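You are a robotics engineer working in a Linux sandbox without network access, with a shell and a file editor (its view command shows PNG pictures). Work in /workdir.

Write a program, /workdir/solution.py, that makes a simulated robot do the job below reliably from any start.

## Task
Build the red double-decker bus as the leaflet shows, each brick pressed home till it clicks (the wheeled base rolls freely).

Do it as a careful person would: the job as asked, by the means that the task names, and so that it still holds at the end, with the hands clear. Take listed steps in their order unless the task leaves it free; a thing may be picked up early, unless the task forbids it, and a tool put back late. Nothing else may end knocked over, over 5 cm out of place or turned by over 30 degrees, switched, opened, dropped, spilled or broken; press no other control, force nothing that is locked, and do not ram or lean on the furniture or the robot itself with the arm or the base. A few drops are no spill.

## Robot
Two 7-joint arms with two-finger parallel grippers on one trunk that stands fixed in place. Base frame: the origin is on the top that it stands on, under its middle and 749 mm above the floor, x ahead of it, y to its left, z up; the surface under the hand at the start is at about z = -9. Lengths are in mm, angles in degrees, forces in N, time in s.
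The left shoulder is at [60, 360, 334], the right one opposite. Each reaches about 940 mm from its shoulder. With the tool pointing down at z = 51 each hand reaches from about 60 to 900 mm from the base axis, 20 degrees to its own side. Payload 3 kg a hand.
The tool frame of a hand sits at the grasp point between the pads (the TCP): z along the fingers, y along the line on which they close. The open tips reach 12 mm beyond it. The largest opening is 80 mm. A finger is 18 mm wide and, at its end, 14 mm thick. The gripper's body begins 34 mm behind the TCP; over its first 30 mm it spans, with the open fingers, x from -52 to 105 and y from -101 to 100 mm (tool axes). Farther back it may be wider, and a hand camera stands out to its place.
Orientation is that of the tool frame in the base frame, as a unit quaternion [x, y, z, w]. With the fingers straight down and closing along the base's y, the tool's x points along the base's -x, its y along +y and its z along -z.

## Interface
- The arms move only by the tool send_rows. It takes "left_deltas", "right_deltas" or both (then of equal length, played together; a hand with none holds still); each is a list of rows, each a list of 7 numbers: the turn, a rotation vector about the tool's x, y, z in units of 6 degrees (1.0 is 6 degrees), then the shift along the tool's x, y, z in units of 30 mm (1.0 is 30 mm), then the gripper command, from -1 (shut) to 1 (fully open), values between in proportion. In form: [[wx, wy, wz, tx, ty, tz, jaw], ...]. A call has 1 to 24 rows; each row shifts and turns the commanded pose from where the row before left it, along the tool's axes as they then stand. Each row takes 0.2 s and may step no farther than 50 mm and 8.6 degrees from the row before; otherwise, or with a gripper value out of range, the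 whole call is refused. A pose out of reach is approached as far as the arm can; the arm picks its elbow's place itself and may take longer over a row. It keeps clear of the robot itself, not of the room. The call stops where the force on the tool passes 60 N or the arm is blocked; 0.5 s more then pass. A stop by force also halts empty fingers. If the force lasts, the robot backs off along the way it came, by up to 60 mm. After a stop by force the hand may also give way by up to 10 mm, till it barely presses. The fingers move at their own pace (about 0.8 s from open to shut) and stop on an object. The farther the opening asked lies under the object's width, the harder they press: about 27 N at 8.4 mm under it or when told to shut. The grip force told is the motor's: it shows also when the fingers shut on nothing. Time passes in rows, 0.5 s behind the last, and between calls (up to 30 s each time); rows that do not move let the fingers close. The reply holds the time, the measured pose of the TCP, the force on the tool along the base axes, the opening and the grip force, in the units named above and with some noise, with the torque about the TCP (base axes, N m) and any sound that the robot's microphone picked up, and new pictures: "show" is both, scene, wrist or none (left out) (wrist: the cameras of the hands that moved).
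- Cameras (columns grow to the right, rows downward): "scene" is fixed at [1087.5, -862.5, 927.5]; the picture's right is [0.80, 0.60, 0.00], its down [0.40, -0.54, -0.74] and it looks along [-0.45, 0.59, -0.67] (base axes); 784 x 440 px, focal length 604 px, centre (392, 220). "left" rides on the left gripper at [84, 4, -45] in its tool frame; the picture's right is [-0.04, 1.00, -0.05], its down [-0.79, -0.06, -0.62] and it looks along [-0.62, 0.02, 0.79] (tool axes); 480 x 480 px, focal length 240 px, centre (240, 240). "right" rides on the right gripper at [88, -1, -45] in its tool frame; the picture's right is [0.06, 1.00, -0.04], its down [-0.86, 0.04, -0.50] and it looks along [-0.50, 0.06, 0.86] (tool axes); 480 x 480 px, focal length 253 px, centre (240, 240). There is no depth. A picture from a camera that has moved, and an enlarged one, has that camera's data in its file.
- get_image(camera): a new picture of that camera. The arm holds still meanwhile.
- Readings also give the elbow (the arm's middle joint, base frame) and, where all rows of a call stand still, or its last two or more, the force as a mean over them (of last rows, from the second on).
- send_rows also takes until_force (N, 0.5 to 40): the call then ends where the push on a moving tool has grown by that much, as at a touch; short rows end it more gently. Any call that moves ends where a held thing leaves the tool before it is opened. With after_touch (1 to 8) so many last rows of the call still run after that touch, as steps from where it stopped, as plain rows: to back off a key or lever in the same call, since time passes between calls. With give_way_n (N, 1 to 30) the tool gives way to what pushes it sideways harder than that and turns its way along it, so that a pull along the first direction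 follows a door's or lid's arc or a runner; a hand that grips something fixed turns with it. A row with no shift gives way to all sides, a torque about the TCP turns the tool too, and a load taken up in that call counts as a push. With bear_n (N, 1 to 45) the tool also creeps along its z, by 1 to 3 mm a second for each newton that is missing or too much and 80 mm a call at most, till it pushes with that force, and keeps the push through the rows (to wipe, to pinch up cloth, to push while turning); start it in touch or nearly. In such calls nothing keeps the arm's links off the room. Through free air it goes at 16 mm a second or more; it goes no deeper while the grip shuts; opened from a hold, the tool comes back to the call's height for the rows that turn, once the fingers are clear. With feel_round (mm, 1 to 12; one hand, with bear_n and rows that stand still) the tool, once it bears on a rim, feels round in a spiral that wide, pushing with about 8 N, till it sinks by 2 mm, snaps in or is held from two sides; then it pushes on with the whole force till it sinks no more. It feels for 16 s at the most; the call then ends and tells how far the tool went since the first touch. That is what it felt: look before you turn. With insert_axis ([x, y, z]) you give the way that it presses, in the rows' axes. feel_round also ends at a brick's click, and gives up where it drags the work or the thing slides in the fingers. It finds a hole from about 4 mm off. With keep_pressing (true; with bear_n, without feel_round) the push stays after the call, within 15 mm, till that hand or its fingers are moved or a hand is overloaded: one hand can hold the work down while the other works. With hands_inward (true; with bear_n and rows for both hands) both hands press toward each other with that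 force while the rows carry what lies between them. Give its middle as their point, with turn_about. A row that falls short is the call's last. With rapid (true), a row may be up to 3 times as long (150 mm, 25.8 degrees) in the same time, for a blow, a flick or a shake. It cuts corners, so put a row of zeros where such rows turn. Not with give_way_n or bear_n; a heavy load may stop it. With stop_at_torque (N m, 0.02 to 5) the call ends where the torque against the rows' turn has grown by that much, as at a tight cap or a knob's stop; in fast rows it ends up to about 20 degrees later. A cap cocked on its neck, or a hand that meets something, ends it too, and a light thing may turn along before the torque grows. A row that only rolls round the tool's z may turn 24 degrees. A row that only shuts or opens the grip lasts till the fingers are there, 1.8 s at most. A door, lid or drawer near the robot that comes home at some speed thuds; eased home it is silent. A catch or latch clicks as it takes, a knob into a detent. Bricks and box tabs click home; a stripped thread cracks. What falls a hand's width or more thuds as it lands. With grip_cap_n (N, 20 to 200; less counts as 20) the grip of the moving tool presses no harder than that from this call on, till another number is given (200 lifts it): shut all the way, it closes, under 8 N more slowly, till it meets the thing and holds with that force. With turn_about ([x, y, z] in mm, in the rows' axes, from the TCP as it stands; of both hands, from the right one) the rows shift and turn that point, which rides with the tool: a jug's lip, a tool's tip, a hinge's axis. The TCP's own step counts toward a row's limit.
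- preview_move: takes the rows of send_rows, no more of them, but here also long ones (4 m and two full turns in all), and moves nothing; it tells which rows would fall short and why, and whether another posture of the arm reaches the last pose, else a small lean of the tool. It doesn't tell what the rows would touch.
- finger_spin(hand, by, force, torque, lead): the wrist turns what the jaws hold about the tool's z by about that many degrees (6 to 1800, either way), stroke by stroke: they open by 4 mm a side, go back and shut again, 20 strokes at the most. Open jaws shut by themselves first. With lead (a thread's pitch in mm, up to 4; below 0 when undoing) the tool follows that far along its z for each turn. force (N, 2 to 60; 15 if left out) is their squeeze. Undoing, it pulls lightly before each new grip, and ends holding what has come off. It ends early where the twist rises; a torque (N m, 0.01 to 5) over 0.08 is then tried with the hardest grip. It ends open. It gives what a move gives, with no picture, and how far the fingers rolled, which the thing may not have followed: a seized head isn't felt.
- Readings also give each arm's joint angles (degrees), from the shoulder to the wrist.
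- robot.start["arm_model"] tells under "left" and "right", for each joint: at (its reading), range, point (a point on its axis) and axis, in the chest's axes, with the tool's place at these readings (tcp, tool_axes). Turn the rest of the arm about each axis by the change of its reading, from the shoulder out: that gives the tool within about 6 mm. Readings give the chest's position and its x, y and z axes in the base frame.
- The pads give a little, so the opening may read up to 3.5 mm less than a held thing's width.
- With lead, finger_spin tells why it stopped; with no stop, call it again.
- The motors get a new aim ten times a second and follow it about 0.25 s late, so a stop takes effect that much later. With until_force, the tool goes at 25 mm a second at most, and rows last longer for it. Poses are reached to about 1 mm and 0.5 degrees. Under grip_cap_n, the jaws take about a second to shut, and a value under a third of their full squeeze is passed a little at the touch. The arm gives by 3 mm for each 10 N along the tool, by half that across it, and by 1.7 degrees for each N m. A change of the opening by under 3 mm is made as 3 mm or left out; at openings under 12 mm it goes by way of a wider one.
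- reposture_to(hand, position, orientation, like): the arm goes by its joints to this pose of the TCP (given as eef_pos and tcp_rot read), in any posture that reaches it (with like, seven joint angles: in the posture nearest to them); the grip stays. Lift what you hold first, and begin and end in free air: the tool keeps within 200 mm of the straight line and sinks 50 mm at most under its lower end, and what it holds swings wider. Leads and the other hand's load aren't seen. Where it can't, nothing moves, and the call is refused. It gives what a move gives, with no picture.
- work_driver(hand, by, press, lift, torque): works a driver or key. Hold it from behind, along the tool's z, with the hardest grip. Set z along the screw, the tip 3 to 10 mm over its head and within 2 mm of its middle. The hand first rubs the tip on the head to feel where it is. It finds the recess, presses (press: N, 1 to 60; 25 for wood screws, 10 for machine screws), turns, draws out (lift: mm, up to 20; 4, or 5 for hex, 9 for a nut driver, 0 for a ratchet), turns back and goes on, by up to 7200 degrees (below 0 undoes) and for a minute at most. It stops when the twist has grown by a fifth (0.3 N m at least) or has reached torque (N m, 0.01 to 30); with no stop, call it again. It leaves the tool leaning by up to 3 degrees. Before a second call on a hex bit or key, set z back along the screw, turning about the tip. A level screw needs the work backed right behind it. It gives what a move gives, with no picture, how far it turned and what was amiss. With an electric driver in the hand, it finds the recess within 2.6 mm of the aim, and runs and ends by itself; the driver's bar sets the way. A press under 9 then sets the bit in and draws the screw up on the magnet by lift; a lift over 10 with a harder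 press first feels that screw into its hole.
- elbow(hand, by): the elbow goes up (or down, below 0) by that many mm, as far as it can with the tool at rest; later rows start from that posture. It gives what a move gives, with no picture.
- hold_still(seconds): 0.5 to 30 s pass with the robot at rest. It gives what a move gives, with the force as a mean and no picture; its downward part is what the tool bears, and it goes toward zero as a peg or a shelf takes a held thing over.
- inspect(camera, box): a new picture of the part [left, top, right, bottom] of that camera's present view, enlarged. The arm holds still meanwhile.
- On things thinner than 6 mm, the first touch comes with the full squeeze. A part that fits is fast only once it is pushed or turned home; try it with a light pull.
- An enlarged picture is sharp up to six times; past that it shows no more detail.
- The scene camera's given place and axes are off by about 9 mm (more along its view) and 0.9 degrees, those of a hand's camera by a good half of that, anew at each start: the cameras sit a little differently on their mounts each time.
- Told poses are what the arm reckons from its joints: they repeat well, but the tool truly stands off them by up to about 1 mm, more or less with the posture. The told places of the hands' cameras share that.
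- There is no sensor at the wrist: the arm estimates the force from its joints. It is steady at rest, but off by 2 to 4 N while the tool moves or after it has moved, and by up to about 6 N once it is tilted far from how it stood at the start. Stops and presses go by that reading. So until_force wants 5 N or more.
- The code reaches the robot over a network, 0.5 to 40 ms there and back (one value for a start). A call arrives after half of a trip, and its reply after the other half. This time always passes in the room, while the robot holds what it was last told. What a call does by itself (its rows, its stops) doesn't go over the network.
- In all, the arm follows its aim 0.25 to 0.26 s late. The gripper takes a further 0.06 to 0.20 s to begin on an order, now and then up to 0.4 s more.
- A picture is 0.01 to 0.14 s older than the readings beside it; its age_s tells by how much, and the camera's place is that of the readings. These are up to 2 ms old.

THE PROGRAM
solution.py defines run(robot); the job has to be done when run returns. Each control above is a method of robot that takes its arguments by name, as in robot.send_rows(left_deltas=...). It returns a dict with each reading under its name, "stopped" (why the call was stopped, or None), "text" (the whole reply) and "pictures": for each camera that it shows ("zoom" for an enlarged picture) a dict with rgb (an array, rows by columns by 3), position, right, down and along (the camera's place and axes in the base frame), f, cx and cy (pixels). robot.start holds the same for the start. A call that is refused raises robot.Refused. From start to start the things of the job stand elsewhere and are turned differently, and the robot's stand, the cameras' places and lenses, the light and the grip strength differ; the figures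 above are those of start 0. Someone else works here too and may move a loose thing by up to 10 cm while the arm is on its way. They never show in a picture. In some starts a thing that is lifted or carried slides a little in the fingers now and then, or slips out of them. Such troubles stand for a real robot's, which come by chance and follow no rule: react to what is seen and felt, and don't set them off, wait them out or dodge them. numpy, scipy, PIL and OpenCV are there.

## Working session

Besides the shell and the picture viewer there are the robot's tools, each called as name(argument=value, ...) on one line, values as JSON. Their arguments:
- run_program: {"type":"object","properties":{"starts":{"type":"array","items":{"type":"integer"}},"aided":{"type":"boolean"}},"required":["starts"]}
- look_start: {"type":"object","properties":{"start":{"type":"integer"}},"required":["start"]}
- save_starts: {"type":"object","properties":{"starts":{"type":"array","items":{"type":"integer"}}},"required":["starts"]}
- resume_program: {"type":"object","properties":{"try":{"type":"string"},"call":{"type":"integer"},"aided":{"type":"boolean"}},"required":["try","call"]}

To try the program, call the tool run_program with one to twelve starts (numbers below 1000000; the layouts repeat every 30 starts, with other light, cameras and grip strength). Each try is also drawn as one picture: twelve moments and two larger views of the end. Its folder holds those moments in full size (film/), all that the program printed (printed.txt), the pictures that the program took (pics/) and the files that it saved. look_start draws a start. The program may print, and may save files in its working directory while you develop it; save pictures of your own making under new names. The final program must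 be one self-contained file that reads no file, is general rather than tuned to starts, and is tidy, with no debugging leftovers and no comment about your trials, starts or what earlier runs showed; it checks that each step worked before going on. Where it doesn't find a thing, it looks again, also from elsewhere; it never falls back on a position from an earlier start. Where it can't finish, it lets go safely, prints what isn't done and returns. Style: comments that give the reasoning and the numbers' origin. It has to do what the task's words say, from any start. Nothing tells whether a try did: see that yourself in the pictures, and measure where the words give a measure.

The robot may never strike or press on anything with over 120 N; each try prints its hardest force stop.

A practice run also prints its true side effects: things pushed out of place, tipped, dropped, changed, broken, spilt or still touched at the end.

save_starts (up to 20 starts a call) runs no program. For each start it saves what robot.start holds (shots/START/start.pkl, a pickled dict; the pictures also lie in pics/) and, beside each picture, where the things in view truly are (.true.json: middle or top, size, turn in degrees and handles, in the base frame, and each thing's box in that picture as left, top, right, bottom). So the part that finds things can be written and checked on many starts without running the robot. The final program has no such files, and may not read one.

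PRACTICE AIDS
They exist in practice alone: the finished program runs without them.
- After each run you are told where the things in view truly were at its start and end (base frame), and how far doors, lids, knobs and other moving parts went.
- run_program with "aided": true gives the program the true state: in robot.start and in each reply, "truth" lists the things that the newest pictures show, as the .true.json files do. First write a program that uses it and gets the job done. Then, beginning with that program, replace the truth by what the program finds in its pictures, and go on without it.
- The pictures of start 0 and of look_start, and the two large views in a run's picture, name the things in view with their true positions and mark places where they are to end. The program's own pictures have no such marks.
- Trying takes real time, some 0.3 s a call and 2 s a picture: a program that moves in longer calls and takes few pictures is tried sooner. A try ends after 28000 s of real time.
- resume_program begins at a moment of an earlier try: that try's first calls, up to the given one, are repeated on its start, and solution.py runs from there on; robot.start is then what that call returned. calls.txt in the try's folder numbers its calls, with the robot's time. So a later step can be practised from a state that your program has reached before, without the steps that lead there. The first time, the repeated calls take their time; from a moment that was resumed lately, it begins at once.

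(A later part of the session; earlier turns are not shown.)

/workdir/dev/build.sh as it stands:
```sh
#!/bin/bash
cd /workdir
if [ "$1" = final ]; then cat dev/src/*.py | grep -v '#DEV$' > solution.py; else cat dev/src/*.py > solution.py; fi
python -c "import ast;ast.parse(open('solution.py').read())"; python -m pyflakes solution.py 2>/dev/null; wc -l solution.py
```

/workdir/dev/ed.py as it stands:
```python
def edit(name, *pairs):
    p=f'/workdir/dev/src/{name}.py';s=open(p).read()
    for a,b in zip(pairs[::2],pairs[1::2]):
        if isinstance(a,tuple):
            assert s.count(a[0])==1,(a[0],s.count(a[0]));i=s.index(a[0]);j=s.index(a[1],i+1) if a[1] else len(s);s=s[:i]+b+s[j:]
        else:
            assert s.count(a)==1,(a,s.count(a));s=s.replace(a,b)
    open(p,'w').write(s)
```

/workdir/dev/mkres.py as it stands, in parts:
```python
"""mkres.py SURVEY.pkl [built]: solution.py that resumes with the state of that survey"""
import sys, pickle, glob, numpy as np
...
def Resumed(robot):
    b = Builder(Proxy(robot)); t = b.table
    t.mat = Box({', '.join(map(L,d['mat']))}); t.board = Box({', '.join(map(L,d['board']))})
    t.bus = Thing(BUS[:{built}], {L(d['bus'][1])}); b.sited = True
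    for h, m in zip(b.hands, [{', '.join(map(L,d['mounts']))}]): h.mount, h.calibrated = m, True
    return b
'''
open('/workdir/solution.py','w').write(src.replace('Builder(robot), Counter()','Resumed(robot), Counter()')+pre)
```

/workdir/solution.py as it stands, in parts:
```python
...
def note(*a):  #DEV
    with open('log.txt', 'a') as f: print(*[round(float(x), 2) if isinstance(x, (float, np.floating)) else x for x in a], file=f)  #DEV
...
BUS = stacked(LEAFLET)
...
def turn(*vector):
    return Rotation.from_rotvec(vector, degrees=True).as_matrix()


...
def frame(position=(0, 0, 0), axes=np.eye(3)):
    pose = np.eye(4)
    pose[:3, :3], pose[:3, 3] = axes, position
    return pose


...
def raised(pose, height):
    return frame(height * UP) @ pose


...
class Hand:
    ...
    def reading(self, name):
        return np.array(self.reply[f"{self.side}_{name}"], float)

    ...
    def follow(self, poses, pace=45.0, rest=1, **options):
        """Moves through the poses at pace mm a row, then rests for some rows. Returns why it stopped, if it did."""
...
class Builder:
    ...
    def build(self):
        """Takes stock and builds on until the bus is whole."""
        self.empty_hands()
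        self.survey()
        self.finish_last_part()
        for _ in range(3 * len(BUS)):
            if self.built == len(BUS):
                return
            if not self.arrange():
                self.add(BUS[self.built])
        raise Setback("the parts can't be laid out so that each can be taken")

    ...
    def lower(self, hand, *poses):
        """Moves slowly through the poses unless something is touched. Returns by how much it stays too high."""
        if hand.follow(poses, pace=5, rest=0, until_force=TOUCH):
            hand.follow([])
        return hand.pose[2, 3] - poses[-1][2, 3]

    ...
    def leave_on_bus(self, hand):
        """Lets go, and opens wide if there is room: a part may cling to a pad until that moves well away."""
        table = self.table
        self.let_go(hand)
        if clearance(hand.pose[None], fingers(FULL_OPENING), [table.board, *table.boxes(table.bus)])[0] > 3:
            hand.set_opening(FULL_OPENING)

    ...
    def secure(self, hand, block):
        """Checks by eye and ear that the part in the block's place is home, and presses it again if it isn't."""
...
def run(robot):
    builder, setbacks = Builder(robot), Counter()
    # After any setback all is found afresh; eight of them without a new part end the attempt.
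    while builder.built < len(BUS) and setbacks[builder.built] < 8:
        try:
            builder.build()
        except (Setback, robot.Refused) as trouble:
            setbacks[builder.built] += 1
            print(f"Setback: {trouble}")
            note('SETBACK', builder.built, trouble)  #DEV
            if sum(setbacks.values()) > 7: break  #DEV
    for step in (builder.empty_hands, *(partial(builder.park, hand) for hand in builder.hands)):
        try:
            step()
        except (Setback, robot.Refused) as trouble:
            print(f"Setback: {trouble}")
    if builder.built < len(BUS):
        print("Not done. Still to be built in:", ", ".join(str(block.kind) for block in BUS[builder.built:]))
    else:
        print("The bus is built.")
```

```bash
cd /workdir/runs; for s in 506 507; do echo == $s; grep -n "stopped" 033_start$s/log.txt | grep -v "changed by as much" | cut -c1-220; n=$(grep -n "stopped" 033_start$s/log.txt | grep -v "changed by as much" | head -1 | cut -d: -f1); sed -n "$((n-16)),$((n+10))p" 033_start$s/log.txt | cut -c1-200; done; echo == 502; grep -n -B3 -A3 "SETBACK" 033_start502/log.txt | cut -c1-220
```

```text
== 506
588:      stopped 1070.4 stopped in row 1 (right hand): the force on the tool passed its limit at 60 N (the readings are from after the [525.8 145.5 136.1] [1.5 1.7 1.5] 30.8
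   hover right yaw 0 lean 0.0 open 40.6 cost -7.25 mark 0.9 [ 0.05  0.22 -0.37 -0.2   0.17 -0.03]
   shut short -0.55 z 13.25 err [-0.94  0.1  -0.45] 30.4 42.8 [ 1.2 -0.3  4.9] 1054.4
   load mark 0.84 [ 0.49 -0.28  0.45  0.2  -0.38 -0.04] sd [0.15 0.03 0.09 0.12 0.07 0.05]
   bus mark 0.84 [ 0.18  0.13  0.42 -0.02  0.16  0.1 ] sd [0.04 0.06 0.11 0.18 0.14 0.07] [ 73.  39. -31.  94.  23.  54.  41.]
     stage [-0.39  0.39 -6.05  0.24 -0.42  0.03] away -2.2
     stage [-0.04 -0.05 -5.55 -0.18  0.19  0.03] away -2.2
     press [ 0.15 -0.26  3.85] h 3.85 F [-0.2 -0.2  0.7] lead [-0.14  0.25 -0.7 ] [ 0.11  0.15 -0.02]
     press [ 0.55 -0.26  3.85] h 3.85 F [-0.3 -0.5  4. ] lead [-0.69  0.44 -3.1 ] [ 0.05  0.19 -0.07]
     press [ 0.65 -0.16  3.35] h 3.35 F [-0.5 -1.9  9.1] lead [-1.76 -0.04 -5.  ] [ 0.04  0.18 -0.05]
     press [-0.45 -0.36  3.35] h 3.35 F [-0.2 -0.3 11.6] lead [-1.73 -0.47 -7.4 ] [0.09 0.23 0.01]
     press [-0.95 -0.36  3.25] h 3.25 F [-0.2 -1.2 15. ] lead [-1.38 -0.74 -9.7 ] [0.03 0.23 0.03]
     press [ 0.15 -0.46  3.25] h 3.25 F [ 0.   0.3 18.1] lead [ -2.24  -1.02 -12.1 ] [0.02 0.3  0.04]
     press [-0.15 -0.46  3.15] h 3.15 F [-0.1 -0.6 23. ] lead [ -2.55  -1.15 -14.4 ] [ 0.1   0.3  -0.01]
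     press [ 0.25 -0.46  3.05] h 3.05 F [-0.3 -1.5 26.6] lead [ -3.33  -1.38 -16.7 ] [0.07 0.31 0.  ]
     press [ 0.15 -0.46  2.85] h 2.85 F [-0.3 -2.  30.1] lead [ -3.96  -1.72 -18.9 ] [0.08 0.39 0.03]
      heard click 1070.4
      stopped 1070.4 stopped in row 1 (right hand): the force on the tool passed its limit at 60 N (the readings are from after the [525.8 145.5 136.1] [1.5 1.7 1.5] 30.8
     press [-0.15  0.04  0.15] h 0.15 F [-0.1  2.1  0.7] lead [ -4.3   -2.61 -18.6 ] [0.06 0.15 0.  ]
   pressed 0 0 click True True [ 0.15  0.02 -0.15 -0.66 -0.13  0.03] [1.5 1.7 1.5]
   straighten [ 64.  28. -15.  99.   9.  54. -38.] [ 49.  27.   1.  99.  -1.  54. -32.] [-0.19  0.07  0.08 -0.11  0.12  0.11]
   examine right black 2x10 base mark 0.73 change [ 0.77  0.66  0.41 -0.06 -0.22 -0.1 ] z 0.41 tilt 0.26
   marks 0.71 0.75
   CHECK True [ 0.49  0.27 -0.44  0.99 -0.25 -0.14]
== 507
132:      stopped 256.8 stopped in row 1 (left hand): the force on the tool passed its limit at 60 N (the readings are from after the  [420.2 185.5  58.2] [0.1 1.  1.6] 30.8
   straighten [ 80.  27. -28. 115.  18.  43.  37.] [ 52.  24.   1. 115.  -1.  41.  49.] [-0.02 -0.21 -0.07  0.13  0.12  0.19]
   examine right black 2x10 base mark 0.77 change [-2.02 -0.87 -0.3  -0.37 -0.06  0.19] z 0.01 tilt 0.35
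   marks 0.79 0.78
   CHECK True [ 0.24  0.01 -0.12  0.34 -0.25  0.16]
ADD 3 yellow 2x2 brick [574.99 265.2    9.18] 231.1 cpu 57.04
   examine left yellow 2x2 brick mark 0.95 change [-1.37 -0.71 -0.82 -0.   -0.14  0.28] z -0.82 tilt 0.14
   hover left yaw 0 lean 0.0 open 40.6 cost -7.25 mark 0.93 [ 0.14 -0.01  0.11  0.06 -0.13  0.2 ]
   shut short -0.56 z 18.44 err [-0.14 -0.02 -0.56] 30.8 37.7 [-0.6  0.9  0.7] 246.4
   load mark 0.9 [-0.07 -0.01  0.31 -0.04  0.14  0.05] sd [0.16 0.03 0.07 0.13 0.11 0.16]
   bus mark 0.72 [-0.04 -0.3  -0.22  0.4   0.07  0.14] sd [0.27 0.06 0.2  0.17 0.1  0.06] [ 19.   6.   6. 156.  -3.  18. -57.]
     stage [ 0.18  0.09 -5.44  0.03  0.08  0.05] away 2.2
     press [0.37 0.07 5.14] h 5.14 F [-0.5  1.1  2.6] lead [-0.35 -0.04 -2.1 ] [-0.27 -0.04  0.19]
     press [0.37 0.27 5.04] h 5.04 F [-1.1  0.7  7.4] lead [-0.71 -0.16 -4.4 ] [-0.33  0.01  0.19]
     press [ 0.27 -0.63  4.74] h 4.74 F [ 0.4  0.3 14.8] lead [-1.68  0.92 -6.5 ] [-0.38  0.07  0.21]
     press [ 0.27 -0.63  4.64] h 4.64 F [ 0.5  0.  19.6] lead [-2.5   1.78 -8.8 ] [-0.39  0.12  0.22]
      heard click 256.8
      stopped 256.8 stopped in row 1 (left hand): the force on the tool passed its limit at 60 N (the readings are from after the  [420.2 185.5  58.2] [0.1 1.  1.6] 30.8
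     press [-0.63  1.17  0.04] h 0.04 F [0.3 0.6 1.8] lead [-2.4  0.8 -6.6] [-0.18  0.1   0.09]
   pressed 0 0 click True True [ 1.22 -0.54 -0.04 -0.21 -0.01 -0.11] [0.1 1.  1.6]
   straighten [  12.    2.   21.  150.   -1.   29. -142.] [  12.    2.   21.  150.   -1.   29. -142.] [-0.44 -0.18 -0.36 -0.14 -0.01 -0.02]
   examine left black 2x10 base mark 0.74 change [ 1.37  0.2  -0.14 -0.02  0.02  0.09] z -0.42 tilt 0.05
   marks 0.8 0.73
   CHECK True [-0.41  0.06 -0.22 -0.24  0.52  0.2 ]
ADD 4 black 2x2 brick [564.84  22.44   8.36] 264.1 cpu 59.92
   examine left black 2x2 brick mark 0.94 change [-0.61  0.07 -0.25 -0.07  0.14  0.32] z -0.25 tilt 0.16
   hover left yaw 180 lean 0.0 open 40.6 cost -7.25 mark 0.92 [ 0.35  0.02  0.27 -0.08  0.03  0.02]
   shut short 0.3 z 19.3 err [-0.42  0.23  0.3 ] 30.8 38.3 [ 0.2  1.8 -0.6] 275.4
== 502
64-   load mark 0.79 [-0.1  -0.23  0.41  0.1   0.1  -0.08] sd [0.03 0.14 0.07 0.13 0.11 0.2 ]
65-      stopped 142.1 stopped in row 9 (left hand): the held thing left the tool; the commanded pose is now the measured one [588.3  14.5  53. ] [-0.5  1.  -1. ] 14.5
66-   miss [-0.44 -0.3   0.03 -0.34 -0.12 -0.02] [587.8   14.34  52.97] [ 27.1  38.4   6.2 107.5  -6.9  34.8 -90.7]
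67:SETBACK 1 the left hand didn't get where it was sent (stopped in row 9 (left hand): the held thing left the tool; the commanded pose is now the measured one)
68-      SLIP 143.9 [588.2  14.5  52.7]
69:SETBACK 1 the red 2x4 brick slipped out of the fingers
70-   straighten [ 6.  6. 14. 93.  8. 99. 28.] [ 6.  6. 14. 93.  8. 99. 28.] [ 0.45 -0.08 -0.03 -0.06 -0.07 -0.13]
71-mat [548.11  -1.94   1.16] -8.41 [169.94 349.88   0.  ] 0.79 board [355.67 102.86  -7.84] -5.38 0.79
72-    blue 2x4 brick [ 592.4 -158.8    1.2] 150 tilt 0 (array([-0.52, -0.33]), [0.86, 0.79], [677])
--
90-MOVE red 2x4 brick [566.8   69.84   1.16] 158.2
91-   straighten [ 47.  27. -17. 120.  14.  35. -90.] [ 28.  26.   1. 120.  -1.  34. -80.] [-0.06 -0.15  0.41 -0.14  0.16 -0.21]
92-   examine left red 2x4 brick mark 0.1 change [-4.03  0.48 -1.63 -7.56 -3.68 -3.76] z -1.63 tilt 8.41
93:SETBACK 1 the red 2x4 brick isn't where it was
94-   straighten [ 6.  6. 14. 93.  8. 99. 29.] [ 6.  6. 14. 93.  8. 99. 29.] [ 0.05 -0.05 -0.07 -0.04 -0.14  0.05]
95-mat [547.8   -2.07   1.16] -8.4 [169.98 349.96   0.  ] 0.79 board [356.01 104.4   -7.84] -5.22 0.79
96-    red 2x4 brick [509.7 138.3   1. ] 155 tilt 0 (array([ 0.79, -0.23]), [0.85, 0.82], [297, 669])
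--
131-   load mark 0.71 [ 0.02  0.11  0.39 -0.01  0.03  0.1 ] sd [0.08 0.04 0.06 0.17 0.05 0.04]
132-      stopped 267.9 stopped in row 8 (left hand): the force on the tool changed by as much as was asked; the commanded pose now li [491.4 160.3  41.8] [-2.3  0.3  3.7] 30.6
133-   put black 2x10 base [491.4  160.12   0.95] 96.59 tipped 0.0 lean 0.12 short 7.28 [-0.1  0.3 -0.1] [ 32.   23.   -5.8 140.6   7.9  16.4 -64.4]
134:SETBACK 1 the black 2x10 base met something as it was put down
135-   straighten [ 33.  18. -16.  77.   8. 106.  10.] [ 18.  17.   3.  77.   3. 106.  13.] [ 0.05  0.77  0.6  -0.21  0.07  0.07]
136-   straighten [ 6.  6. 14. 92.  8. 99. 29.] [ 6.  6. 14. 92.  8. 99. 29.] [-0.19  0.07  0.13  0.1  -0.22  0.03]
137-mat [548.27  -1.93   0.95] -8.41 [170.06 350.13   0.  ] 0.82 board [355.67 102.54  -8.05] -5.39 0.79
```

```bash
cd /workdir/runs; for d in 033_start*; do g=$(grep "shut short" $d/log.txt | sed 's/.*\] \([0-9.]*\) \([0-9.]*\) \[.*/\2/' | sort -n | sed -n '1p;10p;$p' | tr '\n' ' '); echo "$d grip $g clicks $(grep -c 'heard.*click' $d/log.txt) pop $(grep -c 'heard.*pop' $d/log.txt) notclicked $(grep -c 'CHECK False' $d/log.txt) missed $(grep -c 'click False False' $d/log.txt)"; done
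```

```text
033_start120001 grip 38.4 44.4 45.4  clicks 17 pop 0 notclicked 0 missed 0
033_start450008 grip 22.5 22.9 23.7  clicks 17 pop 0 notclicked 0 missed 0
033_start500 grip 41.5 42.0 42.7  clicks 17 pop 0 notclicked 0 missed 0
033_start501 grip 25.3 26.0 26.7  clicks 17 pop 0 notclicked 0 missed 3
033_start502 grip 29.2 29.9 30.6  clicks 17 pop 0 notclicked 0 missed 0
033_start503 grip 19.5 20.0 20.7  clicks 17 pop 0 notclicked 0 missed 1
033_start504 grip 26.3 27.0 27.5  clicks 17 pop 0 notclicked 0 missed 2
033_start505 grip 29.4 30.0 30.7  clicks 17 pop 0 notclicked 0 missed 0
033_start506 grip 42.4 42.9 43.6  clicks 17 pop 0 notclicked 0 missed 7
033_start507 grip 37.5 38.0 38.5  clicks 17 pop 0 notclicked 0 missed 2
033_start600015 grip 42.5 43.0 43.4  clicks 17 pop 0 notclicked 0 missed 2
033_start840017 grip 38.4 43.8 44.9  clicks 17 pop 0 notclicked 0 missed 0
```

```bash
cd /workdir/dev; python pc.py ../runs/033 | cut -c1-200 | head -40; grep -n "pressed\|^ADD\|cal " ../runs/033_start506/log.txt | cut -c1-130 | head -60
```

```text
1 13 ok h12 3.16 sd 0.46 max 3.89 bad [4.7]
2 12 ok h12 3.21 sd 0.20 max 3.64 bad []
3 12 ok h12 2.96 sd 0.74 max 4.85 bad []
4 12 ok h12 3.09 sd 0.52 max 4.13 bad []
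5 12 ok h12 3.19 sd 0.43 max 3.86 bad []
6 12 ok h12 3.37 sd 0.31 max 3.89 bad []
7 12 ok h12 3.08 sd 0.19 max 3.33 bad []
8 14 ok h12 3.22 sd 0.29 max 3.74 bad [4.3 4.1]
9 12 ok h12 3.05 sd 0.29 max 3.43 bad []
10 16 ok h12 3.33 sd 0.53 max 4.79 bad [4.4 4.2 4.  6. ]
11 12 ok h12 3.06 sd 0.27 max 3.43 bad []
12 16 ok h12 2.87 sd 0.19 max 3.08 bad [4.  4.2 4.2 4.3]
13 12 ok h12 3.29 sd 0.27 max 3.71 bad []
14 15 ok h12 2.78 sd 0.27 max 3.24 bad [4.4 3.9 3.8]
15 12 ok h12 3.35 sd 0.24 max 3.71 bad []
16 13 ok h12 3.34 sd 0.35 max 3.97 bad [4.2]
17 14 ok h12 3.33 sd 0.43 max 4.50 bad [4.5 4.2]
033_start501 8 1 4.3@0 4.5@10 4.3@11 4.3@18 4.1@22 4.1@26 | [' free? 0.84 [-1.45 0.02 0.19 -0.22 0.01 -0. ]', ' bus mark 0.83 [-0. 0.22 -0.13 0.35 0.01 0.03] sd ']
033_start501 10 1 4.6@3 4.5@7 4.5@10 4.4@15 4.4@20 4.3@25 | [' free? 0.86 [-0.8 -0.04 0.17 -0.03 0.06 0. ]']
033_start501 17 1 4.7@3 4.5@8 4.5@13 4.4@18 4.4@23 | [' free? 0.83 [-0.82 -0.33 0.46 -0.11 0.02 0.16]']
033_start503 8 1 4.2@2 4.1@7 4.1@11 4.1@15 4.3@19 4.2@24 | [' free? 0.89 [-0.36 -0.34 0.1 -0.3 0.1 0.02]', ' bus mark 0.89 [ 0.04 0.25 0.54 -0.14 -0.2 -0.13] ']
033_start504 12 1 4.3@1 4.3@5 4.0@10 4.0@13 4.0@16 4.2@20 4.2@24 | [' free? 0.81 [-1.01 -0.33 -0.02 -0.14 0.17 0.04]', ' bus mark 0.77 [-0.29 0.23 -0.07 -0.08 0.05 -0.14]']
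033_start504 14 1 4.3@2 4.3@5 4.5@10 4.3@14 4.4@16 4.4@21 4.3@25 | [' free? 0.84 [-0.8 -0.44 0.21 -0.2 -0.05 0.07]']
033_start506 10 1 4.3@5 4.2@9 4.2@19 4.2@26 | [' free? 0.9 [-0.62 0.92 -0.13 0.25 -0.11 0.54]']
033_start506 10 2 4.1@2 4.0@8 4.0@12 4.0@16 3.8@23 | [' free? 0.91 [ 0.08 0.59 -0.31 0.33 -0.14 0.08]', ' bus mark 0.86 [-0.41 0.24 -0.1 -0.3 0. -0.02] sd ']
033_start506 10 3 6.2@6 6.0@11 6.0@15 6.0@22 6.0@26 | [' free? 0.9 [ 0.18 0.26 0.05 0.16 -0.14 -0. ]', ' bus mark 0.87 [ 0.98 0.54 0.49 -0.28 -0.02 -0.59]']
033_start506 12 1 4.2@1 4.2@5 4.3@7 4.2@12 4.3@15 4.2@20 4.3@24 | [' free? 0.84 [-0.62 0.39 -0.15 0.34 -0.03 0.02]', ' bus mark 0.82 [ 0.22 -0.34 0.37 0.14 0.29 0.14] s']
033_start506 14 1 4.0@2 4.0@7 3.9@11 4.1@16 4.0@20 4.2@24 | [' free? 0.89 [-2.14 0.4 0.16 0.14 -0.09 0.01]']
033_start506 14 2 3.9@1 3.8@7 3.8@12 3.8@18 3.8@24 | [' free? 0.9 [-1.68 0.2 0.2 0.14 -0.08 -0.04]']
033_start506 16 1 4.4@1 4.3@7 4.2@12 4.1@20 4.2@24 | [' free? 0.92 [-0.22 0.71 -0.04 0.4 -0.1 0.01]']
033_start507 1 1 4.7@5 4.7@6 4.7@13 4.7@16 4.6@22 4.6@29 | [' free? 0.75 [-0.43 -0.04 -0.14 -0.05 -0.34 -0.1 ]']
033_start507 12 1 4.2@2 4.3@5 4.2@9 4.2@14 4.2@17 4.3@21 4.3@26 | [' free? 0.84 [-0.09 -0.33 -0.13 -0.26 -0.19 0.01]', ' bus mark 0.83 [-0.03 0.12 0.19 0.22 0.2 -0.11] sd']
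_start600015 12 1 4.4@2 4.3@8 4.3@15 4.3@20 4.3@30 | [' free? 0.78 [-1.19 -0.2 -0.07 -0.22 -0.07 0.02]']
_start600015 17 1 4.4@5 4.2@8 4.2@20 4.3@21 4.2@29 | [' free? 0.79 [-0.57 -0.1 -0.12 -0.1 -0.2 -0. ]', ' bus mark 0.81 [ 0.04 -0.3 0.51 0.45 0.11 -0.04] s']
20:   cal left blue 2x4 brick 0.91 [ 0. -0.  0.  0.  0.  0.] 0.0 [595.39 110.97   6.  ]
21:   cal left blue 2x4 brick 0.9 [ 1.79 -4.06 -2.63  0.28 -0.05 -0.1 ] 0.81 [594.   117.03   5.55]
22:   cal left blue 2x4 brick 0.94 [ 1.77 -2.88 -4.5   0.29 -0.1  -0.03] 0.9 [594.03 117.03   7.8 ]
24:   cal left blue 2x4 brick 0.93 [ 1.85 -2.91 -4.53  0.29 -0.11 -0.04] 0.91 [594.02 117.07   7.69]
25:   cal right blue 2x4 brick 0.91 [-0. -0. -0.  0.  0. -0.] 0.0 [ 548.91 -175.15    2.17]
27:   cal right blue 2x4 brick 0.89 [ 2.88 -1.65 -1.05 -0.23  0.08 -0.  ] 0.58 [ 545.62 -174.35    2.47]
28:   cal right blue 2x4 brick 0.94 [ 2.93  0.96 -5.26 -0.27  0.08 -0.19] 1.05 [ 545.74 -174.34    7.58]
30:   cal right blue 2x4 brick 0.94 [ 2.77  0.9  -5.26 -0.27  0.12 -0.2 ] 1.05 [ 545.69 -174.39    7.49]
65:ADD 1 red 2x4 brick [675.91  26.67   7.55] 143.3 cpu 48.39
79:   pressed 0 0 click True True [-2.05 -0.02 -0.37 -0.04 -0.09 -0.05] [ 3.  -1.9 -0.3]
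84:ADD 2 red 2x4 brick [511.19 -45.27   7.68] 171.8 cpu 50.79
101:   pressed 0 0 click True True [ 0.52  0.33 -0.34  0.03 -0.21 -0.17] [-0.7  0.4 -0.2]
105:ADD 3 yellow 2x2 brick [ 431.21 -310.72    6.99] 207.3 cpu 53.57
121:   pressed 0 0 click True True [-0.33 -0.25 -0.33 -0.19 -0.33  0.3 ] [-0.1  0.   1.5]
125:ADD 4 black 2x2 brick [603.39 -15.08   7.43] 239.0 cpu 56.23
141:   pressed 0 0 click True True [-0.61  0.28 -0.27 -0.17  0.32  0.01] [ 0.8 -0.3 -0.4]
145:ADD 5 blue 2x4 brick [623.5  279.06   7.3 ] 269.1 cpu 59.22
162:   pressed 0 0 click True True [-0.44  0.17 -0.29  0.14  0.13  0.09] [ 2.2 -0.3 -3.3]
166:ADD 6 blue 2x4 brick [729.78 248.25   7.49] 306.6 cpu 62.41
182:   pressed 0 0 click True True [ 0.53 -0.04 -0.21 -0.17  0.05 -0.  ] [ 2.2 -0.9  0. ]
186:ADD 7 white 2x3 plate [655.58 -93.25   7.51] 337.6 cpu 65.63
204:   pressed 0 0 click True True [-0.68 -0.11  0.04  0.09  0.14  0.21] [ 0.   1.  -0.7]
209:ADD 8 white 2x4 plate [ 592.21 -331.54    7.55] 381.8 cpu 68.99
230:   pressed 0 0 click True True [-0.08 -0.24 -0.32 -0.18  0.28 -0.06] [-0.2  1.1 -0.4]
235:ADD 9 white 2x3 plate [ 342.06 -213.66    7.41] 424.8 cpu 72.33
252:   pressed 0 0 click True True [ 0.49 -0.07 -0.24 -0.35 -0.07 -0.07] [ 0.1  0.6 -1.5]
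256:ADD 10 red 2x4 brick [ 666.48 -185.53    7.38] 458.9 cpu 75.83
280:ADD 10 red 2x4 brick [619.91  -6.78   7.97] 522.8 cpu 91.01
291:   pressed 0 0 click False False [ 0.12 -0.35 -4.25  0.15 -0.03  0.12] [ 2.3 -0.4  0.3]
306:   pressed 0 0 click False False [ 0.78 -0.64 -3.87  0.12  0.01 -0.05] [ 2.1 -1.1 -0.5]
319:   pressed 0.6 0 click False False [ 0.17  0.13 -6.05  0.01 -0.05  0.01] [2.2 0.9 2.2]
339:   pressed -0.6 0 click True True [ 0.53  0.27 -0.23  0.14  0.24 -0.01] [ 1.3 -0.8 -2.6]
343:ADD 11 red 2x4 brick [ 525.68 -316.49    7.59] 623.9 cpu 99.92
361:   pressed 0 0 click True True [ 1.01  0.3  -0.34 -0.06 -0.02 -0.11] [0.5 1.5 1.5]
366:ADD 12 black 2x2 brick [ 473.4  -117.66    7.22] 666.9 cpu 103.68
382:   pressed 0 0 click False False [-0.45  0.7  -4.22 -0.07  0.18  0.1 ] [-0.3 -0.4 -0.5]
395:   pressed 0 0 click True True [ 1.47  0.24  0.11 -0.08 -0.03 -0.2 ] [0.8 0.3 0.3]
399:ADD 13 blue 2x4 brick [ 545.88 -174.24    7.18] 718.8 cpu 109.42
421:   pressed 0 0 click True True [-0.2   0.11 -0.14  0.3   0.01  0.15] [ 0.2 -1.1  2.8]
426:ADD 14 red 2x2 brick [414.87   1.26   8.06] 757.9 cpu 113.57
445:   pressed 0 0 click False False [ 1.29 -0.02 -3.97 -0.01  0.15 -0.1 ] [ 2.3 -1.2 -2. ]
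462:   pressed 0 0 click False False [-0.51  0.02 -3.71 -0.02  0.09  0.1 ] [ 3.1 -1.   1.2]
479:   pressed 0.6 0 click True True [ 0.19 -0.2   0.16  0.19 -0.12  0.07] [ 0.9 -0.3  0.9]
484:ADD 15 blue 2x4 brick [ 416.88 -198.62    7.97] 858.6 cpu 122.43
506:   pressed 0 0 click True True [ 0.35  0.04 -0.49 -0.33 -0.15 -0.02] [1.6 1.4 0.9]
510:ADD 16 red 2x5 plate [531.43 288.57   7.38] 899.8 cpu 126.52
527:   pressed 0 0 click False False [ 0.26 -0.05 -4.21  0.08  0.21  0.17] [ 1.  -1.  -0.8]
547:   pressed 0 0 click True True [ 0.55  0.12  0.22 -0.08  0.55 -0.02] [2.8 0.6 1.1]
552:ADD 17 red 2x5 plate [708.94 330.38   7.81] 970.7 cpu 134.0
570:ADD 17 red 2x5 plate [625.62  37.55   7.16] 1038.0 cpu 148.33
590:   pressed 0 0 click True True [ 0.15  0.02 -0.15 -0.66 -0.13  0.03] [1.5 1.7 1.5]
```

```bash
cd /workdir/dev; cat > e.py <<'EOF'
from ed import edit
edit('f_job',
'''            note('   miss', miss, goal[:3, 3], hand.reading('joint angles'))  #DEV
''','''            note('   miss', miss, goal[:3, 3], hand.reading('joint angles'))  #DEV
            hand.follow([])   # a lost load only shows once the fingers have closed
''',
'''        short = self.lower(hand, raised(goal, 1), raised(goal, -0.5))
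''','''        for _ in range(2):   # the wandering force reading may feign a touch
            short = self.lower(hand, raised(goal, 1), raised(goal, -0.5))
            if short < 4:
                break
''')
EOF
PYTHONPATH=. python e.py; python mkres.py ../runs/030_start840017/survey1.pkl 3; cd ..; python - <<'EOF'
s=open('solution.py').read()
s=s.replace('''    return b
''','''    h = b.hands[1]; h.opening = 0; h.clicks = 1
    t.bus.pose = frame([450.84, -173.16, 5.35], turn(0, 0, 89.0))
    t.parts = []
    try:
        b.leave_on_bus(h); b.secure(h, BUS[3])
    except Setback as e: print('first', e)
    return b
''') if s.endswith('    return b\n') else 1/0
s=s.replace("if self.built == len(BUS):\n                return","if self.built == 5:\n                raise SystemExit")
s=s.replace("        except (Setback, robot.Refused) as trouble:\n            setbacks","        except SystemExit: break\n        except (Setback, robot.Refused) as trouble:\n            setbacks")
open('solution.py','w').write(s)
EOF
grep -c "h.clicks = 1" solution.py
```

```text
1
```

resume_program(try="030_start840017", call=168)

```text
start 840017: the program ran to its end; ended at 374 s after 63 calls; force stops 0; side effects: none; picture: runs/034_start840017/film.png
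truly, at the start (base frame, mm): black wheeled base middle [442.0, -170.0, 23.0], turned -57.0 degrees; red two-by-four brick middle [628.0, -555.0, 17.0], turned 125.0 degrees; red two-by-four brick middle [644.0, -321.0, 17.0], turned -179.0 degrees; yellow two-by-two brick middle [564.0, -250.0, 17.0], turned 168.0 degrees; black two-by-two brick middle [456.0, -466.0, 17.0], turned -22.0 degrees; light blue two-by-four brick middle [630.0, -9.0, 17.0], turned 106.0 degrees; light blue two-by-four brick middle [498.0, -570.0, 17.0], turned 156.0 degrees; white two-by-three building plate middle [745.0, -342.0, 11.0], turned 22.0 degrees; white two-by-four building plate middle [732.0, -424.0, 11.0], turned 117.0 degrees; white two-by-three building plate middle [700.0, -201.0, 11.0], turned -17.0 degrees; red two-by-four brick middle [420.0, -22.0, 17.0], turned 117.0 degrees; red two-by-four brick middle [403.0, 44.0, 17.0], turned 26.0 degrees; black two-by-two brick middle [512.0, -298.0, 17.0], turned 47.0 degrees; light blue two-by-four brick middle [626.0, -394.0, 17.0], turned 175.0 degrees; red two-by-two brick middle [750.0, -521.0, 17.0], turned 167.0 degrees; light blue two-by-four brick middle [568.0, -82.0, 17.0], turned 1.0 degrees
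truly, at the end (base frame, mm): black wheeled base middle [460.0, -174.0, 23.0], turned -91.0 degrees; red two-by-four brick middle [628.0, -555.0, 17.0], turned 125.0 degrees; red two-by-four brick middle [644.0, -321.0, 17.0], turned -179.0 degrees; yellow two-by-two brick middle [461.0, -110.0, 49.0], turned 89.0 degrees; black two-by-two brick middle [456.0, -466.0, 17.0], turned -22.0 degrees; light blue two-by-four brick middle [630.0, -9.0, 17.0], turned 106.0 degrees; light blue two-by-four brick middle [498.0, -570.0, 17.0], turned 156.0 degrees; white two-by-three building plate middle [745.0, -342.0, 11.0], turned 22.0 degrees; white two-by-four building plate middle [732.0, -424.0, 11.0], turned 117.0 degrees; white two-by-three building plate middle [700.0, -201.0, 11.0], turned -17.0 degrees; red two-by-four brick middle [460.0, -221.0, 49.0], turned 89.0 degrees; red two-by-four brick middle [460.0, -157.0, 49.0], turned 89.0 degrees; black two-by-two brick middle [459.0, -237.0, 68.0], turned 89.0 degrees; light blue two-by-four brick middle [626.0, -394.0, 17.0], turned 175.0 degrees; red two-by-two brick middle [750.0, -521.0, 17.0], turned 167.0 degrees; light blue two-by-four brick middle [568.0, -82.0, 17.0], turned 1.0 degrees
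Not done. Still to be built in: blue 2x4 brick, blue 2x4 brick, white 2x3 plate, white 2x4 plate, white 2x3 plate, red 2x4 brick, red 2x4 brick, black 2x2 brick, blue 2x4 brick, red 2x2 brick, blue 2x4 brick, red 2x5 plate, red 2x5 plate
```

```bash
cd /workdir/runs/034_start840017; cut -c1-170 log.txt | grep -v "stage\|cal \|^    [a-z]* [0-9]\|straighten\|^mat" | head -70
```

```text
      heard pop 291.1
   examine right black 2x10 base mark 0.68 change [  0.24 -10.07  -0.17  -0.66  -0.16  -0.04] z 0.11 tilt 0.68
   marks 0.8 0.73
   CHECK False [-0.25  0.3   1.23  2.61  0.33 -0.37]
     press [0.05 0.54 1.44] h 1.44 F [-1.   0.2 -0.1] lead [-0.14 -0.61 -0.3 ] [-0.02 -0.08  0.18]
     press [-0.15  0.24  1.04] h 1.04 F [-2.2 -0.1  5.2] lead [-0.09 -0.72 -2.3 ] [-0.01  0.1   0.03]
      heard click 307.5
     press [-0.85 -0.06  0.14] h 0.14 F [-3.3 -0.2  8. ] lead [-0.14 -1.01 -3.8 ] [-0.05  0.09  0.  ]
   examine right black 2x10 base mark 0.75 change [ 0.34  0.    0.12  0.04 -0.13 -0.01] z 0.05 tilt 0.5
   marks 0.8 0.74
   CHECK True [-0.28  0.26  0.55  0.49  0.25 -0.19]
   find_bus 0.78 [ 463.8  -171.74    4.56] 88.89 0.44 was [ 460.91 -172.99    5.02]
ADD 4 black 2x2 brick [ 631.87 -463.77    5.07] 320.8 cpu 20.51
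   examine right black 2x2 brick mark 0.89 change [ 0.49  0.18 -0.74 -0.27 -0.12 -0.28] z -0.74 tilt 0.3
   hover right yaw 270 lean 0.0 open 40.6 cost -7.25 mark 0.95 [-0.43  0.2   0.74 -0.32 -0.11 -0.01]
   shut short -0.13 z 18.77 err [-0.1   0.1  -0.23] 30.7 43.7 [-1.   1.7  0.9] 343.9
   load mark 0.85 [ 0.55 -0.    0.1   0.04 -0.2  -0.1 ] sd [0.15 0.03 0.07 0.14 0.12 0.17]
   bus mark 0.82 [-1.8   2.76  1.62  0.43  0.03  0.  ] sd [0.19 0.2  0.31 0.16 0.15 0.17] [  8.   5.   8. 153.  -3.  22. -70.]
     press [0.34 0.74 3.65] h 3.65 F [-1.3 -0.2 -0.2] lead [-0.37 -0.79 -0.4 ] [-0.15  0.09  0.04]
     press [ 0.24 -0.36  2.95] h 2.95 F [-1.1  0.1  3.7] lead [-0.7 -0.3 -2.1] [-0.19  0.07 -0.03]
     press [ 0.14 -0.26  2.55] h 2.55 F [-0.5  0.2  8.5] lead [-1.61 -0.31 -4.1 ] [-0.21  0.11 -0.05]
     press [0.14 0.34 1.05] h 1.05 F [2.5 0.8 8.5] lead [-2.47 -0.89 -5.  ] [-0.37 -0.01  0.08]
      heard click 357.1
     press [-0.06  0.24 -0.15] h -0.15 F [ 0.1  0.3 13.7] lead [-2.77 -1.17 -6.2 ] [-0.26  0.06  0.03]
   pressed 0 0 click True True [-0.43  0.07  0.16  0.11  0.01 -0.19] [ 1.   1.3 -0.6]
   examine right black 2x10 base mark 0.72 change [ 0.58  1.07 -0.55  0.05 -0.03 -0.02] z 0.54 tilt 0.04
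   marks 0.78 0.71
   CHECK True [-0.62  0.74 -0.92  0.47  0.3   0.17]
```

```bash
cd /workdir/dev; python mkres.py ../runs/030_start840017/survey1.pkl 3; cd ..; python - <<'EOF'
s=open('solution.py').read()
s=s.replace("if self.built == len(BUS):\n                return","if self.built == 5:\n                raise SystemExit")
s=s.replace("        except (Setback, robot.Refused) as trouble:\n            setbacks","        except SystemExit: break\n        except (Setback, robot.Refused) as trouble:\n            setbacks")
open('solution.py','w').write(s)
EOF
```

```text
(no output)
```

resume_program(try="030_start840017", call=172)

```text
start 840017: the program ran to its end; ended at 480 s after 123 calls; force stops 0; side effects: none; picture: runs/035_start840017/film.png
truly, at the start (base frame, mm): black wheeled base middle [442.0, -170.0, 23.0], turned -57.0 degrees; red two-by-four brick middle [628.0, -555.0, 17.0], turned 125.0 degrees; red two-by-four brick middle [644.0, -321.0, 17.0], turned -179.0 degrees; yellow two-by-two brick middle [564.0, -250.0, 17.0], turned 168.0 degrees; black two-by-two brick middle [456.0, -466.0, 17.0], turned -22.0 degrees; light blue two-by-four brick middle [630.0, -9.0, 17.0], turned 106.0 degrees; light blue two-by-four brick middle [498.0, -570.0, 17.0], turned 156.0 degrees; white two-by-three building plate middle [745.0, -342.0, 11.0], turned 22.0 degrees; white two-by-four building plate middle [732.0, -424.0, 11.0], turned 117.0 degrees; white two-by-three building plate middle [700.0, -201.0, 11.0], turned -17.0 degrees; red two-by-four brick middle [420.0, -22.0, 17.0], turned 117.0 degrees; red two-by-four brick middle [403.0, 44.0, 17.0], turned 26.0 degrees; black two-by-two brick middle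 [512.0, -298.0, 17.0], turned 47.0 degrees; light blue two-by-four brick middle [626.0, -394.0, 17.0], turned 175.0 degrees; red two-by-two brick middle [750.0, -521.0, 17.0], turned 167.0 degrees; light blue two-by-four brick middle [568.0, -82.0, 17.0], turned 1.0 degrees
truly, at the end (base frame, mm): black wheeled base middle [433.0, -176.0, 23.0], turned 104.0 degrees; red two-by-four brick middle [628.0, -555.0, 17.0], turned 125.0 degrees; red two-by-four brick middle [644.0, -321.0, 17.0], turned -179.0 degrees; yellow two-by-two brick middle [449.0, -238.0, 49.0], turned -76.0 degrees; black two-by-two brick middle [417.0, -114.0, 68.0], turned 14.0 degrees; light blue two-by-four brick middle [630.0, -9.0, 17.0], turned 106.0 degrees; light blue two-by-four brick middle [498.0, -570.0, 17.0], turned 156.0 degrees; white two-by-three building plate middle [745.0, -342.0, 11.0], turned 22.0 degrees; white two-by-four building plate middle [732.0, -424.0, 11.0], turned 117.0 degrees; white two-by-three building plate middle [700.0, -201.0, 11.0], turned -17.0 degrees; red two-by-four brick middle [421.0, -130.0, 49.0], turned -76.0 degrees; red two-by-four brick middle [437.0, -192.0, 49.0], turned -76.0 degrees; black two-by-two brick middle [631.0, -464.0, 17.0], turned 29.0 degrees; light blue two-by-four brick middle [626.0, -394.0, 17.0], turned 175.0 degrees; red two-by-two brick middle [750.0, -521.0, 17.0], turned 167.0 degrees; light blue two-by-four brick middle [568.0, -82.0, 17.0], turned 1.0 degrees
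Not done. Still to be built in: blue 2x4 brick, blue 2x4 brick, white 2x3 plate, white 2x4 plate, white 2x3 plate, red 2x4 brick, red 2x4 brick, black 2x2 brick, blue 2x4 brick, red 2x2 brick, blue 2x4 brick, red 2x5 plate, red 2x5 plate
```

```bash
cd /workdir/runs/035_start840017; cut -c1-170 log.txt | grep -v "stage\|cal \|^    [a-z]* [0-9]\|straighten\|^mat" | head -70; cd /workdir/dev; ./build.sh
```

```text
   find_bus 0.71 [ 401.96 -201.51    0.35] 19.75 4.18 was [ 444.75 -168.32    4.15]
   find_bus 0.68 [ 403.01 -201.11   -0.41] 19.83 4.0 was [ 401.96 -201.51    0.35]
   hunt yellow 2x2 brick still missing 0 (array([ 460.11, -180.56,   37.  ]), np.float64(4.351343338612794))
   examine right black 2x10 base mark 0.73 change [-2.47 -0.81  1.73  0.48 -0.07 -0.17] z -3.91 tilt 4.05
   examine right black 2x10 base mark 0.75 change [-0.19  0.06 -0.16 -0.1   0.2   0.08] z -4.09 tilt 3.85
   marks 0.81 0.74
   CHECK False [-0.37 -0.23 -0.04 -0.16  0.54  0.13]
     press [ 0.53 -0.08  0.43] h 0.43 F [-0.6  0.1  0.3] lead [-0.6   0.13 -0.6 ] [-0.27 -0.05  0.02]
     press [ 0.03  0.62 -0.57] h -0.57 F [ 0.3 -0.9  2.4] lead [-0.6  -0.49 -2.  ] [-0.24  0.02 -0.01]
     press [ 1.23  0.82 -0.47] h -0.47 F [-0.1  0.4  8.5] lead [-1.78 -1.3  -4.5 ] [-0.19  0.15 -0.06]
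     press [-0.17  0.32 -0.87] h -0.87 F [ 0.3  1.7 12.5] lead [-2.04 -1.69 -6.5 ] [-0.16  0.3  -0.16]
     press [ 0.23  0.42 -0.97] h -0.97 F [-0.6  1.3 19.9] lead [-2.92 -2.14 -8.8 ] [-0.19  0.16 -0.04]
     press [ 0.03  0.32 -0.97] h -0.97 F [-1.5  3.  24.9] lead [ -3.63  -2.51 -11.2 ] [-0.22  0.11  0.  ]
     press [-0.17  0.32 -0.97] h -0.97 F [-0.5  0.4 31.5] lead [ -4.29  -2.7  -13.6 ] [-0.27  0.13  0.02]
     press [-0.27  0.22 -0.97] h -0.97 F [-1.1  2.  36.5] lead [ -4.77  -3.09 -16.  ] [-0.26  0.17  0.  ]
     press [-0.57  0.12 -0.97] h -0.97 F [ 0.   1.4 41.2] lead [ -5.05  -3.22 -18.4 ] [-0.29  0.15  0.04]
     press [-0.17  0.22 -0.97] h -0.97 F [-1.3  0.6 48.6] lead [ -5.65  -3.54 -20.8 ] [-0.27  0.06 -0.04]
   examine right black 2x10 base mark 0.74 change [ 0.3   0.02 -0.26 -0.03  0.12 -0.04] z -4.18 tilt 3.87
   marks 0.81 0.73
   CHECK False [-0.4  -0.08 -0.2  -0.08  0.62  0.29]
     press [0.11 0.11 0.05] h 0.05 F [0.4 0.4 0.1] lead [-0.09 -0.09 -0.5 ] [-0.14 -0.14  0.07]
     press [ 0.41  0.01 -0.85] h -0.85 F [0.6 0.8 2.7] lead [-0.43 -0.03 -2.  ] [-0.27 -0.14  0.08]
     press [ 0.61  0.11 -0.95] h -0.95 F [0.4 0.1 8.8] lead [-0.89 -0.04 -4.3 ] [-0.15 -0.21 -0.02]
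     press [ 0.61  0.11 -0.95] h -0.95 F [ 0.9 -1.  15.8] lead [-1.99 -0.41 -6.7 ] [-0.17 -0.15 -0.04]
     press [ 0.21 -0.09 -1.05] h -1.05 F [ 0.7  0.4 20.5] lead [-2.63 -0.72 -9.  ] [-0.2  -0.05 -0.05]
     press [ 0.31  0.01 -1.05] h -1.05 F [ 0.7  0.3 25. ] lead [ -3.47  -0.99 -11.4 ] [-0.22 -0.01 -0.06]
     press [ 0.21  0.01 -0.75] h -0.75 F [ 0.7 -0.3 32.5] lead [ -4.19  -1.26 -14.1 ] [-0.22  0.08 -0.08]
     press [ 0.51  0.11 -0.75] h -0.75 F [ 0.8 -0.2 37.1] lead [ -5.24  -1.7  -16.5 ] [-0.23  0.09 -0.05]
     press [-0.09 -0.09 -0.75] h -0.75 F [ 1.2 -0.8 42.2] lead [ -5.61  -1.9  -18.9 ] [-0.18  0.08 -0.06]
     press [ 0.31  0.11 -0.75] h -0.75 F [ 1.1 -0.3 49.2] lead [ -6.45  -2.42 -21.3 ] [-0.32  0.07 -0.11]
   examine right black 2x10 base mark 0.75 change [-0.64 -0.01 -0.44 -0.02  0.22  0.06] z -4.43 tilt 3.86
   marks 0.81 0.74
   CHECK False [-0.4  -0.1  -0.2  -0.07  0.66  0.3 ]
SITE [ 433.54 -175.61    5.07] 104.21 from [ 400.89 -202.71    0.84] 19.67
MOVE BUS [ 400.89 -202.71    0.84] [ 433.54 -175.61    5.07] 104.21
   examine right black 2x10 base mark 0.84 change [-0.03 -0.54  0.1  -0.43  0.31  0.05] z -4.13 tilt 3.77
   hover right yaw 180 lean 0.0 open 40.6 cost -7.25 mark 0.81 [ 0.18 -0.03 -0.04 -0.35 -3.74  0.01]
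   shut short 0.56 z 34.96 err [-0.01 -0.3   0.46] 31.7 39.4 [1.5 1.  0.4] 430.9
   load mark 0.57 [ 0.08 -0.    0.23  0.12  0.06 -0.35] sd [0.03 0.04 0.03 0.11 0.03 0.04]
   put black 2x10 base [ 433.   -175.86    0.94] -76.02 tipped 0.0 lean 3.8 short 1.22 [-2.   2.3  2.7] [  36.9   18.4   -6.7  150.4   30.2   11.7 -103.3]
   examine right black 2x10 base mark 0.78 change [ 0.28 -0.82  0.18 -0.44 -0.14 -0.14] z 4.31 tilt 0.46
ADD 4 black 2x2 brick [ 455.52 -464.75    0.94] 443.7 cpu 86.67
   examine right black 2x2 brick mark 0.88 change [-0.18 -0.68  3.75 -0.15 -0.02 -0.39] z 3.75 tilt 0.15
   hover right yaw 0 lean 0.0 open 40.6 cost -7.25 mark 0.93 [-0.67  0.07  0.57  0.16 -0.28  0.32]
   shut short 0.22 z 19.22 err [0.65 0.36 0.22] 30.7 43.9 [-0.1  2.2  0.9] 455.7
   load mark 0.86 [-0.04  0.05  0.35  0.01 -0.02 -0.12] sd [0.14 0.03 0.07 0.14 0.11 0.17]
   bus mark 0.83 [-0.14 -0.53 -3.58  0.4   0.2  -0.07] sd [0.05 0.03 0.15 0.18 0.12 0.05] [ 18.   6.  16. 150.  -4.  24. -67.]
     press [-0.07  0.09  3.72] h 3.72 F [ 0.2 -0.1  0.7] lead [ 0.04 -0.09 -0.6 ] [-0.08  0.1  -0.03]
     press [-0.07  0.29  3.32] h 3.32 F [-1.5 -0.2  5.5] lead [ 0.12 -0.38 -2.6 ] [-0.15  0.07  0.  ]
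     press [-0.27 -0.11  2.72] h 2.72 F [-1.9 -0.3  9.8] lead [-0.4  -0.65 -4.4 ] [-0.12  0.1  -0.04]
     press [ 0.03 -0.41  0.32] h 0.32 F [ 1.7 -0.5 10.4] lead [-1.31 -0.71 -4.4 ] [-0.07  0.01 -0.13]
      heard click 467.4
     press [ 0.13 -0.41  0.02] h 0.02 F [-0.3 -1.  14.8] lead [-1.82 -0.85 -6.5 ] [-0.1   0.1  -0.11]
   pressed 0 0 click True True [ 0.18  0.12 -0.02 -0.14  0.03 -0.02] [-1.   1.5  1.6]
   examine right black 2x10 base mark 0.75 change [-0.31  0.76 -0.14  0.25 -0.06 -0.07] z 0.59 tilt 0.22
   marks 0.78 0.74
   CHECK True [-0.54  0.57 -0.64  0.39  0.11  0.02]
1976 solution.py
```

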